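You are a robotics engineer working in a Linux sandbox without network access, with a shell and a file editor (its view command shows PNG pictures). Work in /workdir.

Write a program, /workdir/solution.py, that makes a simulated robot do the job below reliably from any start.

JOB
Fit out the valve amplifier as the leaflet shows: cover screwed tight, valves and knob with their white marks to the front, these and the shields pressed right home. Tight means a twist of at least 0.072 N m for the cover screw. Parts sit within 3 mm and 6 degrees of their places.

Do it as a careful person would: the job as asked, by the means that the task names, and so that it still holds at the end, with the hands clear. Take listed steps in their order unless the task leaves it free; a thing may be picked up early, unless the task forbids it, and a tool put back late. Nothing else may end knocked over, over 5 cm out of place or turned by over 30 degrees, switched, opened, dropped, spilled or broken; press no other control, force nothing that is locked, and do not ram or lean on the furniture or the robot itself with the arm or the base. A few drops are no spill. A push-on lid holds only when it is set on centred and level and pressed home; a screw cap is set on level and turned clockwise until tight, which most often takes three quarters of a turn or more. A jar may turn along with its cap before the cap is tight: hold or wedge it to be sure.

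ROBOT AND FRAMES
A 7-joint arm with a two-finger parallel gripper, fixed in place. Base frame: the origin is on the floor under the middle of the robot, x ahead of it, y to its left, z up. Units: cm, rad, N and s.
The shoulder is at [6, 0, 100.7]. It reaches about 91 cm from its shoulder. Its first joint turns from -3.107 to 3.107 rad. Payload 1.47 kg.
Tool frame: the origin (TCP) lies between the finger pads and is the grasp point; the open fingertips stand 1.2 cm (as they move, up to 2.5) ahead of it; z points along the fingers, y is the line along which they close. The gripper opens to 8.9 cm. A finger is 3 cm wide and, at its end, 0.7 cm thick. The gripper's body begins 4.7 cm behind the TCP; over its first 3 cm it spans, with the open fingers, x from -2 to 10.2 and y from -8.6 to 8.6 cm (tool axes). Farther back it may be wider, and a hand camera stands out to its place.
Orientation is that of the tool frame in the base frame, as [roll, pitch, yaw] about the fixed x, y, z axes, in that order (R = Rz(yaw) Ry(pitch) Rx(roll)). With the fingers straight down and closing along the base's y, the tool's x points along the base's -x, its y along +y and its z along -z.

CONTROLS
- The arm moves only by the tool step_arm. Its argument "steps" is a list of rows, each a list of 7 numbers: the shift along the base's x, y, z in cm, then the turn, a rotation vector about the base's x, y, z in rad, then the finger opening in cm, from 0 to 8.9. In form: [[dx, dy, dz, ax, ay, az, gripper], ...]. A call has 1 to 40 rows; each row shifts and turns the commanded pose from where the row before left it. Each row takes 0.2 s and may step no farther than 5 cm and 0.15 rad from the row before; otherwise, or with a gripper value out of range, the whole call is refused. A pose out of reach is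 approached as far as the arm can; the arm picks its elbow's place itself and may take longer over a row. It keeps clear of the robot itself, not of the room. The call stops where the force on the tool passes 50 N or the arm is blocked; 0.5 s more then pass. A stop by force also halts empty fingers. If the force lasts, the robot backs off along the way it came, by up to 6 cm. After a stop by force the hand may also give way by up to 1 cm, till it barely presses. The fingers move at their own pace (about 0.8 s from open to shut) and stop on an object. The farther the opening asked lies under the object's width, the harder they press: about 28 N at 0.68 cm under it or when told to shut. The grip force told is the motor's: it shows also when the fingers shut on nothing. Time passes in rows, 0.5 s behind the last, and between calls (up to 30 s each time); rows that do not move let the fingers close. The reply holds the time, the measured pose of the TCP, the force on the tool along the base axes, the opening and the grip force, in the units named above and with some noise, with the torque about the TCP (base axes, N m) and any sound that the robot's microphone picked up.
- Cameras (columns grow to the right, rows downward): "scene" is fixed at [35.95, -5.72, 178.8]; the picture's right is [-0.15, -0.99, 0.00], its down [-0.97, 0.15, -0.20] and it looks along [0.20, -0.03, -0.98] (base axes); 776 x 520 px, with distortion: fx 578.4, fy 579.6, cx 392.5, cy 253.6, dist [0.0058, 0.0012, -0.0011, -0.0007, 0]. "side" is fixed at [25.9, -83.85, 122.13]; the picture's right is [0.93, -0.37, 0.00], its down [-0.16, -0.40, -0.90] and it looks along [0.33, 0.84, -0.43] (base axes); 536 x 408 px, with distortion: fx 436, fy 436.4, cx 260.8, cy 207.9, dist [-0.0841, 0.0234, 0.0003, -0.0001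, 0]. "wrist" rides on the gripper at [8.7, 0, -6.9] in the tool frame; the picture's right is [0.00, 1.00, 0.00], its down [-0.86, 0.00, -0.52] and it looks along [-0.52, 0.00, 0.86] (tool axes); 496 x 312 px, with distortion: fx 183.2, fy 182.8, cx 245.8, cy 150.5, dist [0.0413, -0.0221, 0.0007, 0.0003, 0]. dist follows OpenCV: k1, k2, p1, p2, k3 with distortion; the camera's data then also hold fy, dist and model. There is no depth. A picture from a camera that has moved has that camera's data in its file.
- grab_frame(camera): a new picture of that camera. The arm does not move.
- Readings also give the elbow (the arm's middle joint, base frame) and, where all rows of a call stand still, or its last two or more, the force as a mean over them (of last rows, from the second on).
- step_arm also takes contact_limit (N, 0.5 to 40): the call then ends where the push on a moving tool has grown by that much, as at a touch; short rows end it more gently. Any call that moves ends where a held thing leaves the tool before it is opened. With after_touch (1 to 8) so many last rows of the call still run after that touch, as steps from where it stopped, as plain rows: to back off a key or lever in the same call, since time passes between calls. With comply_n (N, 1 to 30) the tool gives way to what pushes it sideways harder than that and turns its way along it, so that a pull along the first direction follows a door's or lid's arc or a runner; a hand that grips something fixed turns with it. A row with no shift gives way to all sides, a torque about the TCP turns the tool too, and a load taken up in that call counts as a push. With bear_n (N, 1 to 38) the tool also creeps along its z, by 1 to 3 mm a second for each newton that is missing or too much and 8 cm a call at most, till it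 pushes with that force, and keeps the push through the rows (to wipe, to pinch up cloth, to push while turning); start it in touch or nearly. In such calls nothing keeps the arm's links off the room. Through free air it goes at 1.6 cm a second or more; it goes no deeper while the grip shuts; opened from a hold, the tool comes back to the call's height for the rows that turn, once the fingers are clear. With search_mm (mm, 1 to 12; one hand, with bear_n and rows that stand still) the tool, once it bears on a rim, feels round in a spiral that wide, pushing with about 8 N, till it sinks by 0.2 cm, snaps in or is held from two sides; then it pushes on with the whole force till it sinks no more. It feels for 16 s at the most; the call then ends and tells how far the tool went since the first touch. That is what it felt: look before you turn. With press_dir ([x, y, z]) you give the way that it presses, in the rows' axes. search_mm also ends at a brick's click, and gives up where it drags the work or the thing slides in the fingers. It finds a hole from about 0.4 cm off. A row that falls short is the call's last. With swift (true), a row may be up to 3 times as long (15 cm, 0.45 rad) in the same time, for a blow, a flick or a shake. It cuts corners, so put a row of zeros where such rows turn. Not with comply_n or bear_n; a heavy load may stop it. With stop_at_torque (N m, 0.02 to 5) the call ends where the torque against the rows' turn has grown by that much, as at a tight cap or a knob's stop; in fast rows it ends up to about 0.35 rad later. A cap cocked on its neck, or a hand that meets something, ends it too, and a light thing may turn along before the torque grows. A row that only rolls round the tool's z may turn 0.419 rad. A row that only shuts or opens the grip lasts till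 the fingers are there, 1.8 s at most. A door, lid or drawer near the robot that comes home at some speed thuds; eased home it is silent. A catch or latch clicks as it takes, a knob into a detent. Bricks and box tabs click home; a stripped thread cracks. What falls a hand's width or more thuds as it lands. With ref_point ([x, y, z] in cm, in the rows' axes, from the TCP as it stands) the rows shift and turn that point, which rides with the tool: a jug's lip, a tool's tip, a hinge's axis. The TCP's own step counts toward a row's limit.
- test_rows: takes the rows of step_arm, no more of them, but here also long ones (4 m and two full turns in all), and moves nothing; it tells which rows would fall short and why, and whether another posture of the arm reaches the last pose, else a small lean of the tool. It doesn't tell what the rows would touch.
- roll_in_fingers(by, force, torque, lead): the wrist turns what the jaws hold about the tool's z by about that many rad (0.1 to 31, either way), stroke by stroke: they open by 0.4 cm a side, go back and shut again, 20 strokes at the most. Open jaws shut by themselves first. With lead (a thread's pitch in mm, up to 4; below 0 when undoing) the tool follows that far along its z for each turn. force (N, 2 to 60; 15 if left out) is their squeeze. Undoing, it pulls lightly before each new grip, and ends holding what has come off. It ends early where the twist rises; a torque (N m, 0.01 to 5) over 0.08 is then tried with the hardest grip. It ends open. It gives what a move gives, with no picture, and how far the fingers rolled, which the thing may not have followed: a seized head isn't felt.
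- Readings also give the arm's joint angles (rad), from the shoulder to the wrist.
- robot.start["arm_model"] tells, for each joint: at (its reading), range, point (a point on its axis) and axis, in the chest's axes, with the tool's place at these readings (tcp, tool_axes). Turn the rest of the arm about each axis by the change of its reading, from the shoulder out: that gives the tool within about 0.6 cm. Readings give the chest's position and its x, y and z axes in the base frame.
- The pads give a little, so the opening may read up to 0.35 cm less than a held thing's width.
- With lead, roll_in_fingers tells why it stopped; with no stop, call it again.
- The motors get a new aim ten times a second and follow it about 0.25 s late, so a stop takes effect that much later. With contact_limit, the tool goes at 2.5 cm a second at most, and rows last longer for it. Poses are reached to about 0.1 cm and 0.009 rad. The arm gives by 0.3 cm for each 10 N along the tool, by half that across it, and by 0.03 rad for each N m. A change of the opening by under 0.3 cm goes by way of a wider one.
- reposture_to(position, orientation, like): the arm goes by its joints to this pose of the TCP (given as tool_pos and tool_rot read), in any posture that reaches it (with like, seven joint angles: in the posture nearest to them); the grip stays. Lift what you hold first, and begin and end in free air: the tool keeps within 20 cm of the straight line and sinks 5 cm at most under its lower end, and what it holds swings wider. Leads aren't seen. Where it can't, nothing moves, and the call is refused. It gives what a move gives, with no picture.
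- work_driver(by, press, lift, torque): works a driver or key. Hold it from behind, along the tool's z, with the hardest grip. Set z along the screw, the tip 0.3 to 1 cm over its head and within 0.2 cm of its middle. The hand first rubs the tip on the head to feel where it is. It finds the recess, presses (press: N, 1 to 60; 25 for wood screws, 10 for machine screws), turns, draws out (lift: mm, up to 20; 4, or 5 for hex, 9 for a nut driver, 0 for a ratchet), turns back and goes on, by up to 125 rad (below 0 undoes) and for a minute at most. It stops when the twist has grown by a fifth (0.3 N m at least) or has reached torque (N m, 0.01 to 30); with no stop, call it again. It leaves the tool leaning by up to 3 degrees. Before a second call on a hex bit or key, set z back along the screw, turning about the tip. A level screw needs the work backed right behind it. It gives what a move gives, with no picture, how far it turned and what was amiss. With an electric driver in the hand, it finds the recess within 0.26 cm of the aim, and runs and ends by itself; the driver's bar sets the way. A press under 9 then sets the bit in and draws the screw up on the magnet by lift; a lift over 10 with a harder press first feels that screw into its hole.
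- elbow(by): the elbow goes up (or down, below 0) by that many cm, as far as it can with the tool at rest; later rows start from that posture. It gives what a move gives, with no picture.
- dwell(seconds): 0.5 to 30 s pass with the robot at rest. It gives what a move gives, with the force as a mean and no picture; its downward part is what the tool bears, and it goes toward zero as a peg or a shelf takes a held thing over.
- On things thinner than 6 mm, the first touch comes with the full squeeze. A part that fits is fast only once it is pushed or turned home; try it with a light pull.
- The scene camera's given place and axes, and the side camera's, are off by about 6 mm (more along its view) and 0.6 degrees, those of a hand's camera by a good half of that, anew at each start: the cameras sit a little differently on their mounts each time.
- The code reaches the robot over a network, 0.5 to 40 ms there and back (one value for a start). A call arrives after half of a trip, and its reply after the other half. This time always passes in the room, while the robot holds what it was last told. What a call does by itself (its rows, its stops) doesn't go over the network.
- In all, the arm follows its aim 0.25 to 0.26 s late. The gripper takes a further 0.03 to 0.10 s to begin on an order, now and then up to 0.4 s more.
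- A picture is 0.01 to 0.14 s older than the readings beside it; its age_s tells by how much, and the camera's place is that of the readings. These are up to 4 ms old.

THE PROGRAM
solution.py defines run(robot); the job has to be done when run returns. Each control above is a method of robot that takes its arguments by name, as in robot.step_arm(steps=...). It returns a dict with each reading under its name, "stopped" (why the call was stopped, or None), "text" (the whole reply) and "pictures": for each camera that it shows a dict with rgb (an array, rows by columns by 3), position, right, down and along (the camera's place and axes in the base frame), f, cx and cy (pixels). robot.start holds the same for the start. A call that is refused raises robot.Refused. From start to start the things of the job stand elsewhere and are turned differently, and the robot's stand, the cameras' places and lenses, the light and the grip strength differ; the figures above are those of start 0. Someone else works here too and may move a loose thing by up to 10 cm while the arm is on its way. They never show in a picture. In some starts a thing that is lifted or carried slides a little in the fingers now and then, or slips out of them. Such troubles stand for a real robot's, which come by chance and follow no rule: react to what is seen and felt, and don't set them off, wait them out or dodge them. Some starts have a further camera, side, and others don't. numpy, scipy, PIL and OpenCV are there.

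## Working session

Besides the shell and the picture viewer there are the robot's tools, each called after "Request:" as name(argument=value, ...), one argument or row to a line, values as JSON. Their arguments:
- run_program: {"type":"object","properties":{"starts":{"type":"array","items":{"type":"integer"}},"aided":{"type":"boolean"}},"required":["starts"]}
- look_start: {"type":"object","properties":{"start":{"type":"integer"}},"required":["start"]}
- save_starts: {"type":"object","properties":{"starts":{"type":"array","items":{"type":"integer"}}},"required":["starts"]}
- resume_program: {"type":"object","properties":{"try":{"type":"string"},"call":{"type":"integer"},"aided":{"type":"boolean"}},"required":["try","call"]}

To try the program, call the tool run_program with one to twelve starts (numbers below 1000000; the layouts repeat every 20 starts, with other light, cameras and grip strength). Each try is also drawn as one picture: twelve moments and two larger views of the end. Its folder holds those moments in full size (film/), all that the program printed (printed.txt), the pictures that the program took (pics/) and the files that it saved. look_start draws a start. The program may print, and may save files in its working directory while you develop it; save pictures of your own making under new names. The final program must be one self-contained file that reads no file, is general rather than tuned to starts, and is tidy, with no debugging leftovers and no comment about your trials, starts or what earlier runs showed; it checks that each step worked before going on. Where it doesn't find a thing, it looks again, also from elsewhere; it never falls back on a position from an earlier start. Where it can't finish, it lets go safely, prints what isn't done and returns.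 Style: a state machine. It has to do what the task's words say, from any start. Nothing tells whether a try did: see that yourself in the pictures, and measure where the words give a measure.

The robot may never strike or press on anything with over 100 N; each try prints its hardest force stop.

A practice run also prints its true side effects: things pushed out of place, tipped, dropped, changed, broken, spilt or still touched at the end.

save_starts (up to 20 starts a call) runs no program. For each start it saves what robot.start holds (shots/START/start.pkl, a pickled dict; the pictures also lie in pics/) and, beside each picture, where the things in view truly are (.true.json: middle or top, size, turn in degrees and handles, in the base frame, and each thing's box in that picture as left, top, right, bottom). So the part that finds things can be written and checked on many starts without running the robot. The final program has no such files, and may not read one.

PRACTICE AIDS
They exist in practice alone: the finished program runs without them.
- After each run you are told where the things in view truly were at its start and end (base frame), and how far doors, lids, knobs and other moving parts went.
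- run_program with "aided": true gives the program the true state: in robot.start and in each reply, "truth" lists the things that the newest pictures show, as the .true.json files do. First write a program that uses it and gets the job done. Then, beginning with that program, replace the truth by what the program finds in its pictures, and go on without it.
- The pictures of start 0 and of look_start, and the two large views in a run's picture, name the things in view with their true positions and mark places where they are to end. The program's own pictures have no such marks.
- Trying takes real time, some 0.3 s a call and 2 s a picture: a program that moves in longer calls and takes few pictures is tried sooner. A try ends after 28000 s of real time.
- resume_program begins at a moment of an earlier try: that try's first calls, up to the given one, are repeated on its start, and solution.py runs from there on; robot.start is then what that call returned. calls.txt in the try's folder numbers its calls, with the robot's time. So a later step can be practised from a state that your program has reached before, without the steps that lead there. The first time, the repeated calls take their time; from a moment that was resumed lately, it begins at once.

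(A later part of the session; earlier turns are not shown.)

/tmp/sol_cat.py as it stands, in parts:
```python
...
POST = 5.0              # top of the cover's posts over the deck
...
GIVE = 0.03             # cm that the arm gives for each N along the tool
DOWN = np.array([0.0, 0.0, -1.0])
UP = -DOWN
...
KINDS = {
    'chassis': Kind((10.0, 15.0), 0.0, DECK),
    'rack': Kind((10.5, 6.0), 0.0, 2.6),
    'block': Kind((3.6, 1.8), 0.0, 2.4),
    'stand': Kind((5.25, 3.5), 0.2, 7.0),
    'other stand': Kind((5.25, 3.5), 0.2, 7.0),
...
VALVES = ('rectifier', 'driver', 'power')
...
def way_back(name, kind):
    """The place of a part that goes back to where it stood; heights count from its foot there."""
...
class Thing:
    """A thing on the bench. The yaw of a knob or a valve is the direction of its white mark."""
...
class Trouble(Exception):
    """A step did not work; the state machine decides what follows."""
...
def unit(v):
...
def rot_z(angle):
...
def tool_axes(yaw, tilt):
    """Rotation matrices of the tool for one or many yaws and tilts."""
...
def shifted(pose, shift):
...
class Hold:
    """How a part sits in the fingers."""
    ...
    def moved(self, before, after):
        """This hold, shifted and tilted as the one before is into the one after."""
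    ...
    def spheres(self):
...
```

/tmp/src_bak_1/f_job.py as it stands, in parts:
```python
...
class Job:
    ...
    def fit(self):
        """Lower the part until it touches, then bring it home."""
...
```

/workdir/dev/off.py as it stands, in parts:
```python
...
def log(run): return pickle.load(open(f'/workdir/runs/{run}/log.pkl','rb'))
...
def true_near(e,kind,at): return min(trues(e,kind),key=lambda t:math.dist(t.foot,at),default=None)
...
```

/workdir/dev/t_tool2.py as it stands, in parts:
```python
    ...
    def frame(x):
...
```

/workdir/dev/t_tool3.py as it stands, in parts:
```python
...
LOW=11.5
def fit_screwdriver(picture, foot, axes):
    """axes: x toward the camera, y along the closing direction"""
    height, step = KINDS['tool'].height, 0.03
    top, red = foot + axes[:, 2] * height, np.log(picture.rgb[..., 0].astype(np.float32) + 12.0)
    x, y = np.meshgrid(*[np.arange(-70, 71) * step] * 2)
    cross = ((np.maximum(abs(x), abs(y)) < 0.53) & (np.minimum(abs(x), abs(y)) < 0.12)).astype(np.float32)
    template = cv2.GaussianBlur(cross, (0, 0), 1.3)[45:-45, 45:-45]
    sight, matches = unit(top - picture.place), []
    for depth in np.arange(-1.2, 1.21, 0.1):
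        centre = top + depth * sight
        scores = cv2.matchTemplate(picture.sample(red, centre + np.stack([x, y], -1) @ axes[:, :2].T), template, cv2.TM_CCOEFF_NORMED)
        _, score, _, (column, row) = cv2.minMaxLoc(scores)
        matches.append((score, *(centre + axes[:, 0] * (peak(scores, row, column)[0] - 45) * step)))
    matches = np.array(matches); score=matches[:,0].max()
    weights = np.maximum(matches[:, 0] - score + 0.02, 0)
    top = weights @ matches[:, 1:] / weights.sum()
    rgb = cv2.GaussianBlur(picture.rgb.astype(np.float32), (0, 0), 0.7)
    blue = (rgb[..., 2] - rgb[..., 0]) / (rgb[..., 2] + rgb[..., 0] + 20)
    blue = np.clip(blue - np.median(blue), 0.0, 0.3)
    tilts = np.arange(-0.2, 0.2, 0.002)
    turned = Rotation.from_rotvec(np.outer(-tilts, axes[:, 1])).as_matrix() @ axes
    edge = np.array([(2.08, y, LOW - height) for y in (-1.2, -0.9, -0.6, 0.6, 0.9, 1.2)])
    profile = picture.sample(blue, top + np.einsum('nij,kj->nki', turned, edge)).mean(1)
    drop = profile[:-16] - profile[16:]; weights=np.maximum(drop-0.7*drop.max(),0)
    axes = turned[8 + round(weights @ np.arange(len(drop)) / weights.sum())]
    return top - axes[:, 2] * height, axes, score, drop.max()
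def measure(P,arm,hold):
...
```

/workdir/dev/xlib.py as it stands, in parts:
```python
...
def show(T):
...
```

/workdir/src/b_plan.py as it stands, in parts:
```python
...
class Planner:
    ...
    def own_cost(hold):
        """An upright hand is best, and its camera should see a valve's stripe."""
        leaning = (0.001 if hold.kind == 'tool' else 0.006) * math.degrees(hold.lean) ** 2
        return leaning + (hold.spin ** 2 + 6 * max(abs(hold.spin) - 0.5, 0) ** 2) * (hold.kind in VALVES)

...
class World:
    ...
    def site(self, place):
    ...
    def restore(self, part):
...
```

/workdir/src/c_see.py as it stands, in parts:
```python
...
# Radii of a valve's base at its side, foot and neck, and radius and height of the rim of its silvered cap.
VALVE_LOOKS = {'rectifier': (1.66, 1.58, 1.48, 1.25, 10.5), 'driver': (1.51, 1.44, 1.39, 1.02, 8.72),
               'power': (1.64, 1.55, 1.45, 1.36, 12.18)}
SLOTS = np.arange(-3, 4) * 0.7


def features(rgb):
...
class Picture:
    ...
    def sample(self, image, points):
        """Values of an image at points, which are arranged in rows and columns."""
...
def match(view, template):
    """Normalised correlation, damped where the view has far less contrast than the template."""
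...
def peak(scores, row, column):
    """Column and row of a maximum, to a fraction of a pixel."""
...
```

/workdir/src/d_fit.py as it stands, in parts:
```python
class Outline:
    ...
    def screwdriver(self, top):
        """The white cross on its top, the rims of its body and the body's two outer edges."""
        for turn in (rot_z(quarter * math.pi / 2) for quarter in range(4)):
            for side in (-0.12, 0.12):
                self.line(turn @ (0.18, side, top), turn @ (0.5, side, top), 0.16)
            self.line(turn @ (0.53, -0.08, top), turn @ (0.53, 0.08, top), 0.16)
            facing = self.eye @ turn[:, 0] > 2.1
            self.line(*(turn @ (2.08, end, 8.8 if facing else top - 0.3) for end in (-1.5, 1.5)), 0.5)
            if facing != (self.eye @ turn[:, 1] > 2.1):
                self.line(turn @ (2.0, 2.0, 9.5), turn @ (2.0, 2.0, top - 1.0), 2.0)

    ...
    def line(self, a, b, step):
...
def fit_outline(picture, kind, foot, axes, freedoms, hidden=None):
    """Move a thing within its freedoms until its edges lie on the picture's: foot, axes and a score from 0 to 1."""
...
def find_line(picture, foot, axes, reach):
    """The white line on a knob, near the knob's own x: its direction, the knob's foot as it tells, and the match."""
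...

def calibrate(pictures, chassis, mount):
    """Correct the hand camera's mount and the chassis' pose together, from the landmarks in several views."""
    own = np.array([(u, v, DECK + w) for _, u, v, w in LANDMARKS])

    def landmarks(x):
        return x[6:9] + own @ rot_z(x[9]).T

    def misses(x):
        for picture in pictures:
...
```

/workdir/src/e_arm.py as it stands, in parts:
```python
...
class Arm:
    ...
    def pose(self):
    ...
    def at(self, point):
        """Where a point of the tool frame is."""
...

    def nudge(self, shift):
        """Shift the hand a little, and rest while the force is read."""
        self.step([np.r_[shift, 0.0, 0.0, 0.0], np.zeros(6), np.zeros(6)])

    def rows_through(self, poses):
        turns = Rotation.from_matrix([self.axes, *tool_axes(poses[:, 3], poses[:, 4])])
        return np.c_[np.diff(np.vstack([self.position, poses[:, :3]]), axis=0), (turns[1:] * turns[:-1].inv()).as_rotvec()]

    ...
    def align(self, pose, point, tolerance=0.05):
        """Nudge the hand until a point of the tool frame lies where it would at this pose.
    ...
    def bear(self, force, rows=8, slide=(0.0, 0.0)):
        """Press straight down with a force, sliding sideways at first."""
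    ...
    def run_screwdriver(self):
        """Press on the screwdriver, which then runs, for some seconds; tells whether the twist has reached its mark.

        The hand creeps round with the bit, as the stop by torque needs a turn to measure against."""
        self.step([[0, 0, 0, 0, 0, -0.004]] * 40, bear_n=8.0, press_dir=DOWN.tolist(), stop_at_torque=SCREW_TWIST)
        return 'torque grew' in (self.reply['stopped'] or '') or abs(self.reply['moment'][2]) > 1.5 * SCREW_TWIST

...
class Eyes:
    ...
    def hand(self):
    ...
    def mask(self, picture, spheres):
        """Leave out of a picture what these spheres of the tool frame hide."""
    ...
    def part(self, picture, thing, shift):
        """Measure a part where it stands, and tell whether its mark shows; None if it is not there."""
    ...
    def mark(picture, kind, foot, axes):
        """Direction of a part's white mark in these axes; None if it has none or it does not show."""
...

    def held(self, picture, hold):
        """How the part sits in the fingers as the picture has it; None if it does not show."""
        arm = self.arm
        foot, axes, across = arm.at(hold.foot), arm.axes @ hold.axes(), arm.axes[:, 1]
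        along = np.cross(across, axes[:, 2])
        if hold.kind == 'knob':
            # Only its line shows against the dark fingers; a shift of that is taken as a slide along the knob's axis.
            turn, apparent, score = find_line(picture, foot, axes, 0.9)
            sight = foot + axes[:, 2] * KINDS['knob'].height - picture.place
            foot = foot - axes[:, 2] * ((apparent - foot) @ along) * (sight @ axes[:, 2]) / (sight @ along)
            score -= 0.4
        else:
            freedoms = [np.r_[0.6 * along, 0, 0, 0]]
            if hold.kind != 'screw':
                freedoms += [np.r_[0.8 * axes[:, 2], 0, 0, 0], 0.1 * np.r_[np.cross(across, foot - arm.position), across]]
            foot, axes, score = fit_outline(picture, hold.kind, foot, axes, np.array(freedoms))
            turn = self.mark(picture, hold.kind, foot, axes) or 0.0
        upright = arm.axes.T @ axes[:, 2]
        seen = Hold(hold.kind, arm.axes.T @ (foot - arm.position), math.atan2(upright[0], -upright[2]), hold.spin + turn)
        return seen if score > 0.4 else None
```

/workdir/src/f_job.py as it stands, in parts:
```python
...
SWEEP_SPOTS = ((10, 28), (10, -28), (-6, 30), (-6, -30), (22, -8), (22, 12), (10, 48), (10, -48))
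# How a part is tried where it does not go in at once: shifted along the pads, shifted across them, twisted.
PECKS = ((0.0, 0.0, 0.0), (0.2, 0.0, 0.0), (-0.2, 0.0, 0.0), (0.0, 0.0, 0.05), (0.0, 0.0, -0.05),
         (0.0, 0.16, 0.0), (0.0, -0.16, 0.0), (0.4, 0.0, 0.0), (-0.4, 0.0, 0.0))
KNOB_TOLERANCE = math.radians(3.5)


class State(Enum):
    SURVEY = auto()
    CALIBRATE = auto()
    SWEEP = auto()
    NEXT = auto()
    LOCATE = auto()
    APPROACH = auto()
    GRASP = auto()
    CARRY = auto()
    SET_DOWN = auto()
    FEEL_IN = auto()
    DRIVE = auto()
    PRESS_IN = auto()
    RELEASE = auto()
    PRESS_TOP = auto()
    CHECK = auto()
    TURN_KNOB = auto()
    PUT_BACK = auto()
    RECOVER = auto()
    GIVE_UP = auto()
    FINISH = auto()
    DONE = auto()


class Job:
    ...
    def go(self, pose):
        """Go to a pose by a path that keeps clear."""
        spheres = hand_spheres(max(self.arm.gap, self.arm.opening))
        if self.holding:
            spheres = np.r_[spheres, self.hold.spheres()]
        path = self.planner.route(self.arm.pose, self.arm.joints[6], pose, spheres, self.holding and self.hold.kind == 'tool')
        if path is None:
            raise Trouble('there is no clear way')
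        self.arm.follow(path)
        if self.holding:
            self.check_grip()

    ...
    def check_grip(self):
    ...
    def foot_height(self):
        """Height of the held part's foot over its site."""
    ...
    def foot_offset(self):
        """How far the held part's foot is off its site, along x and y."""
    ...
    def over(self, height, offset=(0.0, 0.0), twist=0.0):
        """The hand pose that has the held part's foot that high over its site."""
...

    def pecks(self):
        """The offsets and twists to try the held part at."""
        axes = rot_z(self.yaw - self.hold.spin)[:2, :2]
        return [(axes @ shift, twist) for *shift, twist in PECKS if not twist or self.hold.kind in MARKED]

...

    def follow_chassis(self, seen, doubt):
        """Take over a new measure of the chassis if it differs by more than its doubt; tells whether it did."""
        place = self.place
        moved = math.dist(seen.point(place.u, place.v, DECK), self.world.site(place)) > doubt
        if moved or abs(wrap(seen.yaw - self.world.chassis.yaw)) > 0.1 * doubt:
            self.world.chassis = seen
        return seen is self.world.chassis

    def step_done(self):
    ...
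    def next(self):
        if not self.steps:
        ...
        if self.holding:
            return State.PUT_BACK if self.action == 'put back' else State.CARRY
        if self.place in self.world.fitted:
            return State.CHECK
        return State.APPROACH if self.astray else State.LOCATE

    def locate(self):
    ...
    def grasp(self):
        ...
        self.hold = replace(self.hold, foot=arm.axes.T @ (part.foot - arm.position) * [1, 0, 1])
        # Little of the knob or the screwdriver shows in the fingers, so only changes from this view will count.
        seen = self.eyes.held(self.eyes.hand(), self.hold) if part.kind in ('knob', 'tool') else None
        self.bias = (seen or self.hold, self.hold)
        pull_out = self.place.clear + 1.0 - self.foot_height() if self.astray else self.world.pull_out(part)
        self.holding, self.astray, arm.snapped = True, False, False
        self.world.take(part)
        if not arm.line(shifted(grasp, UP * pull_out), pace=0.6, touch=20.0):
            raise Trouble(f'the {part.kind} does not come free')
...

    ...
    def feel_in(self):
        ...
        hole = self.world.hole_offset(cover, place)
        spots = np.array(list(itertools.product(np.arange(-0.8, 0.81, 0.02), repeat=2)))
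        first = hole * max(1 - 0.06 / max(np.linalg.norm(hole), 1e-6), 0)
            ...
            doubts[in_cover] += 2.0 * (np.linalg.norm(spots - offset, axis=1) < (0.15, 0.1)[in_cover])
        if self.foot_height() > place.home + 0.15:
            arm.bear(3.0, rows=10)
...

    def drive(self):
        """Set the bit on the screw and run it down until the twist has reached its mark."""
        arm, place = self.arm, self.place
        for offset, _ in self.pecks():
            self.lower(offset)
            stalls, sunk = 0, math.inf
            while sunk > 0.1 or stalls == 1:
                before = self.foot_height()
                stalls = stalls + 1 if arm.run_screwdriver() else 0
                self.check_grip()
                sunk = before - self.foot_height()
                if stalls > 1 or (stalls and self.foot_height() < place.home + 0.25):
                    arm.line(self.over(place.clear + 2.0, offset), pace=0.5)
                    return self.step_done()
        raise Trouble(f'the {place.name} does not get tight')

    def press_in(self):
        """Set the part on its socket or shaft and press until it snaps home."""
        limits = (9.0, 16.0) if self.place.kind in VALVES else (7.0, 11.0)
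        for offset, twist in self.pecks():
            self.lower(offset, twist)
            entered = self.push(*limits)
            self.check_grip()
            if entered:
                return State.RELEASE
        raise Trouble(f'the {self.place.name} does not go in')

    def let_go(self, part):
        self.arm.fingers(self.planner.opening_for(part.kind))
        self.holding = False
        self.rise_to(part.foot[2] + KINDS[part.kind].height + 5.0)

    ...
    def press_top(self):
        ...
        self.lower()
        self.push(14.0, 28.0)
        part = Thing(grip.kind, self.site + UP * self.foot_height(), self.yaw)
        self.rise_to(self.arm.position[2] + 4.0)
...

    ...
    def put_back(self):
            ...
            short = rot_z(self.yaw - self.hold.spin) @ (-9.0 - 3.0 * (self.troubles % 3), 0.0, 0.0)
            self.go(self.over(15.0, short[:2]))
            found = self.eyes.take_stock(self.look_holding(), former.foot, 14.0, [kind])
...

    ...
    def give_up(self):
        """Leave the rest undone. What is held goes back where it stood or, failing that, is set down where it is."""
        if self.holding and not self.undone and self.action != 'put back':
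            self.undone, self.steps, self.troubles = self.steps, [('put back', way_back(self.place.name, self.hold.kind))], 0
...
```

```bash
cd /workdir; cp -r src src_033; python3 - <<'EOF'
def edit(path, *pairs):
    s=open(path).read()
    for a,b in pairs:
        assert s.count(a)==1,(path,s.count(a),a[:70]); s=s.replace(a,b)
    open(path,'w').write(s)
def between(path,a,b):
    s=open(path).read(); i=s.index(a); return s[i:s.index(b,i)]
edit('src/c_see.py',("'driver': (1.51, 1.44, 1.39, 1.02, 8.72)","'driver': (1.51, 1.47, 1.42, 1.02, 8.72)"),
 ("SLOTS = np.arange(-3, 4) * 0.7\n","SLOTS = np.arange(-3, 4) * 0.7\nTOOL_SKIRT = 11.5       # height of the lower edge of the screwdriver's body over its tip\n"))
edit('src/d_fit.py',("8.8 if facing else top - 0.3","TOOL_SKIRT if facing else top - 0.3"),("turn @ (2.0, 2.0, 9.5)","turn @ (2.0, 2.0, TOOL_SKIRT + 0.5)"),
("def calibrate(pictures, chassis, mount):",'''def fit_screwdriver(picture, foot, axes):
    """The held screwdriver, whose x is toward the camera: foot, axes and the match.

    The white cross on its top gives the place of that end, and the lower edge of its blue body gives the tilt."""
    height, step = KINDS['tool'].height, 0.03
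    top, red = foot + axes[:, 2] * height, np.log(picture.rgb[..., 0].astype(np.float32) + 12.0)
    plane = np.stack(np.meshgrid(*[np.arange(-70, 71) * step] * 2), -1)
    cross = ((np.abs(plane).max(2) < 0.53) & (np.abs(plane).min(2) < 0.12)).astype(np.float32)
    template, matches = cv2.GaussianBlur(cross, (0, 0), 1.3)[45:-45, 45:-45], []
    for centre in top + np.outer(np.arange(-1.2, 1.21, 0.1), unit(top - picture.place)):
        scores = cv2.matchTemplate(picture.sample(red, centre + plane @ axes[:, :2].T), template, cv2.TM_CCOEFF_NORMED)
        _, score, _, (column, row) = cv2.minMaxLoc(scores)
        matches.append((score, *(centre + axes[:, 0] * (peak(scores, row, column)[0] - 45) * step)))
    scores, centres = np.array(matches)[:, 0], np.array(matches)[:, 1:]
    top = np.average(centres, 0, np.maximum(scores - scores.max() + 0.02, 0))
    rgb = cv2.GaussianBlur(picture.rgb.astype(np.float32), (0, 0), 0.7)
    blue = (rgb[..., 2] - rgb[..., 0]) / (rgb[..., 2] + rgb[..., 0] + 20)
    tilted = Rotation.from_rotvec(np.outer(np.arange(0.2, -0.2, -0.002), axes[:, 1])).as_matrix() @ axes
    skirt = np.array([(2.08, y, TOOL_SKIRT - height) for y in (-1.2, -0.9, -0.6, 0.6, 0.9, 1.2)])
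    profile = picture.sample(np.clip(blue - np.median(blue), 0.0, 0.3), top + np.einsum('nij,kj->nki', tilted, skirt)).mean(1)
    drop = profile[:-16] - profile[16:]
    axes = tilted[8 + round(np.average(np.arange(len(drop)), weights=np.maximum(drop - 0.7 * drop.max(), 0) + 1e-9))]
    return top - axes[:, 2] * height, axes, float(scores.max()) * (drop.max() > 0.05)


def calibrate(pictures, chassis, mount):'''))
edit('src/b_plan.py',("""        \"\"\"An upright hand is best, and its camera should see a valve's stripe.\"\"\"
        leaning = (0.001 if hold.kind == 'tool' else 0.006) * math.degrees(hold.lean) ** 2
""","""        \"\"\"An upright hand is best, but its camera should see a valve's stripe, and the screwdriver's top and side.\"\"\"
        leaning = 0.006 * (math.degrees(hold.lean) - 22.0 * (hold.kind == 'tool')) ** 2
"""))
edit('src/e_arm.py',
("""    def rows_through(self, poses):""",'''    def give_way(self, shift, point=None):
        """Nudge the hand, and let it yield to a push from the side; and to a torque about a point of the tool frame."""
        force, turn = np.array(self.reply.get('mean force', self.reply['force'])), np.zeros(3)
        if point is not None:
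            lever = self.axes @ point
            turn = np.clip(0.05 * (self.reply['moment'] - np.cross(lever / 100, force)), -0.012, 0.012)
            shift = shift - np.cross(turn, lever)
        self.nudge(shift + np.clip(0.02 * force, -0.08, 0.08) * [1, 1, 0], turn)

    def rows_through(self, poses):'''),
("""    def nudge(self, shift):""","""    def nudge(self, shift, turn=(0.0, 0.0, 0.0)):"""),
("np.r_[shift, 0.0, 0.0, 0.0], np.zeros(6)","np.r_[shift, turn], np.zeros(6)"),
("-0.004]] * 40, bear_n","-0.004]] * 25, bear_n"),
(between('src/e_arm.py',"    def held(self, picture, hold):","        upright = arm.axes.T"),'''    def held(self, picture, hold):
        """How the part sits in the fingers as the picture has it; None if it does not show."""
        arm, kind, turn = self.arm, hold.kind, 0.0
        foot, axes, across = arm.at(hold.foot), arm.axes @ hold.axes(), arm.axes[:, 1]
        along = np.cross(across, axes[:, 2])
        if kind == 'screw':
            return None
        if kind == 'tool':
            foot, axes, score = fit_screwdriver(picture, foot, axes @ rot_z(-hold.spin))
            score -= 0.3
        elif kind == 'knob':
            # Only its line shows against the dark fingers; a shift of that is taken as a slide along the knob's axis.
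            turn, apparent, score = find_line(picture, foot, axes, 0.9)
            sight = foot + axes[:, 2] * KINDS['knob'].height - picture.place
            foot = foot - axes[:, 2] * ((apparent - foot) @ along) * (sight @ axes[:, 2]) / (sight @ along)
            score -= 0.4
        else:
            freedoms = np.array([np.r_[0.6 * along, 0, 0, 0], np.r_[0.8 * axes[:, 2], 0, 0, 0],
                                 0.1 * np.r_[np.cross(across, foot - arm.position), across]])
            starts = np.arange(-3, 4) if kind == 'cover' else [0]       # its slots also match when they are a few off
            fits = [fit_outline(picture, kind, foot + start * along, axes, freedoms) for start in starts]
            foot, axes, score = max(fits, key=lambda fit: fit[2])
            if kind in VALVES:
                centred = fit_outline(picture, kind, foot, axes, np.c_[[0.2 * across, 0.15 * along], np.zeros((2, 3))])[0]
                turn = self.mark(picture, kind, centred, axes) or 0.0
'''),
("seen = Hold(hold.kind, arm.axes.T","seen = Hold(kind, arm.axes.T"))
F='src/f_job.py'
edit(F,(between(F,"# How a part is tried where","KNOB_TOLERANCE"),""),
("class State(Enum):",'''class Odds:
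    """How likely a hole is at each level offset from its site. Tries that miss it narrow that down."""
    SPOTS = np.stack(np.meshgrid(*[np.arange(-55, 56) * 0.02] * 2), -1)

    def __init__(self, yaw, spread, catch, middle=(0.0, 0.0)):
        """The spread is along the pads and across them; a try that is within catch of the hole finds it."""
        self.catch = catch
        self.odds = (4.0 + (((self.SPOTS - middle) @ rot_z(yaw)[:2, :2] / spread) ** 2).sum(2)) ** -3

    def best(self):
        return self.SPOTS.reshape(-1, 2)[np.argmax(cv2.GaussianBlur(self.odds, (0, 0), 0.5 * self.catch / 0.02))]

    def missed(self, spot, by=0.0, by_less_than=math.inf):
        away = np.linalg.norm(self.SPOTS - spot, axis=2)
        self.odds[(away < max(by, self.catch)) | (away > by_less_than)] *= 0.15


class State(Enum):'''),
(between(F,"    def pecks(self):","    def follow_chassis("),'''    def poise(self, offset):
        """Bring the held part down its site's axis, to just over where it meets; tells whether it touched nothing."""
        arm, place = self.arm, self.place
        high = place.clear > place.meet + 0.5 and self.foot_height() > place.clear - 1.0
        if self.foot_height() < place.meet + 0.2:
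            arm.line(shifted(arm.pose, UP * (place.meet + 0.4 - self.foot_height())), pace=0.3, touch=12.0)
        for gate in [place.clear + 0.5] * bool(high) + [place.meet + 0.4]:
            if not arm.line(self.over(gate, offset), pace=0.4, touch=3.0):
                return False
            arm.align(self.over(gate, offset), self.hold.foot, 0.06)
        return True

    def lower(self, offset=(0.0, 0.0)):
        """Lower the held part until it touches."""
        if self.poise(offset):
            self.arm.line(self.over(self.place.home - 0.6, offset), pace=0.12, touch=3.0)

    def push(self, offset, limits):
        """Press in small steps until the part snaps home or resists, then ease off. The limits hold outside and inside.

        Till it touches, the part is kept on its aim; from then on the hand goes where the seat leads it."""
        arm, place, touched = self.arm, self.place, False
        for _ in range(60):
            depth = place.meet - self.foot_height()
            if arm.snapped or self.foot_height() < place.home - 0.5 or arm.load > np.interp(depth, (0.1, 0.5), limits):
                break
            touched = touched or arm.load > 1.5 or depth > 0.3
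            down = DOWN * (0.12 if arm.load < 4.0 else 0.08)
            if touched:
                arm.give_way(down, self.hold.foot if self.holding else None)
            else:
                arm.nudge(down + 0.6 * np.r_[offset - self.foot_offset(), 0.0])
        arm.nudge(UP * GIVE * max(arm.load - 1.0, 0.0))

    def run_down(self, weight):
        """Load the screwdriver and let it run while it sinks; tells whether the screw has got tight."""
        arm, spot, stalls, sunk = self.arm, self.foot_offset(), 0, math.inf
        for _ in range(8):
            if arm.load - weight < 4.5:
                arm.nudge(np.r_[0.7 * (spot - self.foot_offset()), -0.08])      # under load the arm creeps sideways
        while sunk > 0.08 or stalls == 1:
            before = self.foot_height()
            stalls = stalls + 1 if arm.run_screwdriver() else 0
            self.check_grip()
            sunk = before - self.foot_height()
            if stalls > 1 or (stalls and self.foot_height() < self.place.home + 0.15):
                return True
        return False

    def look_holding(self):
        """Measure how the part sits in the fingers; returns the picture, less what the part hides."""
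        picture = self.eyes.hand()
        seen = self.eyes.held(picture, self.hold)
        if seen is not None:
            seen = seen.moved(*self.bias)
            if seen.kind != 'tool' or math.dist(seen.foot, self.hold.foot) > 0.25:      # its far tip is measured roughly
                self.hold = seen
        self.eyes.mask(picture, self.hold.spheres())
        return picture

'''),
("""        # Little of the knob or the screwdriver shows in the fingers, so only changes from this view will count.
        seen = self.eyes.held(self.eyes.hand(), self.hold) if part.kind in ('knob', 'tool') else None
        self.bias = (seen or self.hold, self.hold)
""","""        seen = self.eyes.held(self.eyes.hand(), self.hold)
        if seen is not None and abs((seen.foot - self.hold.foot) @ tool_axes(0.0, self.hold.lean)[0]) > 0.8:
            raise Trouble(f'the {part.kind} has been moved')
        # Little of the knob or the screwdriver shows in the fingers, so only changes from this view will count.
        self.bias = (seen if seen and part.kind in ('knob', 'tool') else self.hold, self.hold)
"""),
(between(F,"        spots = np.array(list(itertools.product(np.arange(-0.8","        if self.foot_height() > place.home + 0.15:"),
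'''        spread = (0.16, 0.11)       # the screw leans most easily along the pads
        in_cover = Odds(arm.pose[3], spread, 0.13, hole * max(1 - 0.06 / max(np.linalg.norm(hole), 1e-6), 0))
        in_post = Odds(arm.pose[3], spread, 0.08)
        arm.line(self.over(place.clear + 0.5, in_cover.best()), touch=3.0)
        for _ in range(20):
            if self.foot_height() > POST + 0.1:
                arm.align(self.over(place.meet + 0.25, in_cover.best()), self.hold.foot, 0.05)
                arm.line(self.over(place.home - 0.2, in_cover.best()), pace=0.1, touch=2.5)
            else:
                arm.bear(2.5, rows=7, slide=in_post.best() - self.foot_offset())
            if self.foot_height() < POST - 0.15:
                break
            (in_cover if self.foot_height() > POST + 0.1 else in_post).missed(self.foot_offset())
'''),
(between(F,"    def drive(self):","    def let_go("),'''    def drive(self):
        """Feel for the screw's recess with the bit, and run the screw down until the twist has reached its mark."""
        arm, place = self.arm, self.place
        arm.nudge(np.zeros(3))
        odds, weight = Odds(arm.pose[3], (0.25, 0.14), 0.17), arm.load
        for _ in range(10):
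            self.lower(odds.best())
            spot, on_head = self.foot_offset(), self.foot_height() > place.home + 0.15
            tight = self.run_down(weight)
            arm.line(shifted(arm.pose, UP * (place.clear + 0.6 - self.foot_height())), pace=0.3)
            if tight:
                return self.step_done()
            odds.missed(spot, *((0.0, 0.65) if on_head else (0.4,)))
            self.look_holding()
        raise Trouble(f'the {place.name} does not get tight')

    def press_in(self):
        """Set the part on its socket or shaft and press until it snaps home, or at least stands well in."""
        odds = Odds(self.arm.pose[3], (0.12, 0.08), 0.15)
        for _ in range(8):
            self.poise(odds.best())
            self.push(odds.best(), (9.0, 16.0) if self.place.kind in VALVES else (7.0, 11.0))
            self.check_grip()
            odds.missed(self.foot_offset())
            if not self.arm.snapped and self.foot_height() < self.place.meet - 0.6:
                self.look_holding()
            if self.arm.snapped or self.foot_height() < self.place.meet - 0.6:
                return State.RELEASE
        raise Trouble(f'the {self.place.name} does not go in')

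'''),
("        self.push(14.0, 28.0)\n","        self.push(np.zeros(2), (14.0, 28.0))\n"),
("""        for offset, _ in self.pecks():
            self.lower(1.5 * offset)
            self.check_grip()
""","""        odds = Odds(arm.pose[3], (0.3, 0.18), 0.2)
        for _ in range(10):
            self.lower(odds.best())
            self.check_grip()
            odds.missed(self.foot_offset())
"""),
("self.go(self.over(15.0, short[:2]))","self.go(self.over(15.0, short[:2]) if kind == 'stand' else self.over(place.clear + 4.0))"),
("""            return State.PUT_BACK if self.action == 'put back' else State.CARRY
""","""            return State.PUT_BACK if self.action == 'put back' else State.CARRY
        if self.action == 'put back':
            self.undone.append(self.steps[0])
            return self.step_done()
"""),
(between(F,"        if self.holding and not self.undone and self.action","        if self.holding:\n            self.arm.line(shifted(self.arm.pose, UP * (self.world.bench - 0.5"),
"""        self.undone += [step for step in self.steps if step not in self.undone]
        if self.holding and self.action != 'put back':
            self.steps, self.troubles = [('put back', way_back(self.place.name, self.hold.kind))], 0
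            return State.RECOVER
"""))
EOF
dev/mk.sh "VERBOSE=False"; cat > dev/t_held.py <<'EOF'
exec(open('dev/off.py').read())
import time
for run in sys.argv[1:]:
    for e in log(run)['log']:
        if e['cam']!='wrist' or not e['part']: continue
        k=e['part']['kind']
        if e['state']=='approach' and k=='tool':
            w,a,eyes,P=restore(e); p,_=eyes.part(P,Thing(**e['part']),0.6); print(run,e['n'],'approach tool',p.foot-true_near(e,'tool',p.foot).foot,round(p.score,2))
        if e['state']=='carry' and k=='cover' and e['n']<60 or e['state']=='grasp' and k=='tool':
            w,a,eyes,P=restore(e); h=Hold(**e['hold']); t0=time.process_time(); s=eyes.held(P,h)
            print(run,e['n'],k,s and (s.foot-h.foot,round(math.degrees(s.lean-h.lean),1), a.at(s.foot)-true_near(e,k,a.position).foot),round(time.process_time()-t0,2))
EOF
python3 dev/t_held.py 033_start0 033_start3 033_start11 033_start13
```

```text
1951 solution.py
033_start0 19 cover (array([ 2.94, -0.  , -0.02]), -0.3, array([ 0.07, -0.03, -0.03])) 0.99
033_start0 27 cover (array([2.95, 0.  , 0.05]), -1.4, array([ 0.04, -0.01,  0.02])) 0.94
033_start0 34 cover (array([ 2.8 ,  0.  , -0.08]), 0.7, array([ 0.  , -0.  , -0.03])) 0.93
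033_start0 42 cover (array([ 2.9 , -0.  , -0.05]), -0.5, array([ 0.01, -0.01,  0.03])) 0.92
033_start0 51 cover (array([3.06, 0.  , 0.06]), -2.2, array([ 0.05, -0.1 , -0.04])) 0.93
033_start0 59 cover (array([ 3.04, -0.  ,  0.05]), -2.0, array([ 0.06, -0.06, -0.01])) 0.94
033_start3 22 cover (array([-0.01,  0.  , -0.06]), 0.0, array([-0.01,  0.03,  0.11])) 0.82
033_start3 87 approach tool [-0.08  0.03  0.06] 0.82
033_start3 92 tool (array([-0.18, -0.  , -0.2 ]), 0.7, array([-0.33,  0.03,  0.2 ])) 0.03
033_start11 19 cover (array([-0.07,  0.  , -0.02]), 0.3, array([0.06, 0.  , 0.18])) 0.84
033_start11 70 approach tool [-0.14  0.02  0.19] 0.82
033_start11 75 tool (array([-0.17, -0.  , -0.03]), 0.3, array([-0.31,  0.08,  0.13])) 0.03
033_start13 21 cover (array([ 0.03,  0.  , -0.06]), 0.3, array([-0.01,  0.05,  0.25])) 1.03
033_start13 75 approach tool [-0.06  0.02  0.14] 0.85
033_start13 80 tool (array([-0.1 ,  0.  ,  0.01]), -0.0, array([-0.22,  0.06,  0.1 ])) 0.03
```

```bash
cd /workdir; ls; wc -l src/*.py; cat dev/mk.sh; ls dev
```

```text
__pycache__
dev
pics
runs
shots
solution.py
src
src_033
start0
truth.py
v
  212 src/a_head.py
  342 src/b_plan.py
  237 src/c_see.py
  254 src/d_fit.py
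  244 src/e_arm.py
  566 src/f_job.py
 1855 total
#!/bin/bash
# mk.sh final | mk.sh "TIGHTEN=False; ..."
cd /workdir
if [ "$1" = final ]; then cat src/[a-z]_*.py > solution.py
else (cat src/[a-z]_*.py dev/tail.py; echo "$1") > solution.py; fi
python3 -m py_compile solution.py && wc -l solution.py
ba.py
ba2.py
base.py
cam.py
cone.pkl
e1.py
e10.py
e11.py
e12.py
e13.py
e14.py
e15.py
e2.py
e3.py
e4.py
e5.py
e6.py
e7.py
e8.py
e9.py
k0.py
m0.pkl
mk.sh
mont.py
off.py
pk.py
pk2.py
rs.py
t_cal.py
t_carry.py
t_coarse.py
t_cone.py
t_dist.py
t_drift.py
t_drv.py
t_fit.py
t_hand.py
t_hand2.py
t_held.py
t_knob.py
t_line.py
t_plan.py
t_shape.py
t_shape2.py
t_stripe.py
t_tall.py
t_tool.py
t_tool2.py
t_tool3.py
t_top.py
t_vh.py
t_vh2.py
t_vh3.py
t_vh4.py
t_vh5.py
t_yaws.py
tail.py
tr.sh
tw.py
v_knob.py
v_knob2.py
v_pics.py
v_rect.py
v_rect2.py
v_tool.py
v_toolfit.py
v_toolmask.py
v_valve.py
vh.pkl
x1.py
x2.py
x3.py
x4.py
x5.py
x6.py
x7.py
x8.py
x9.py
xk.sh
xlib.py
y1.py
```

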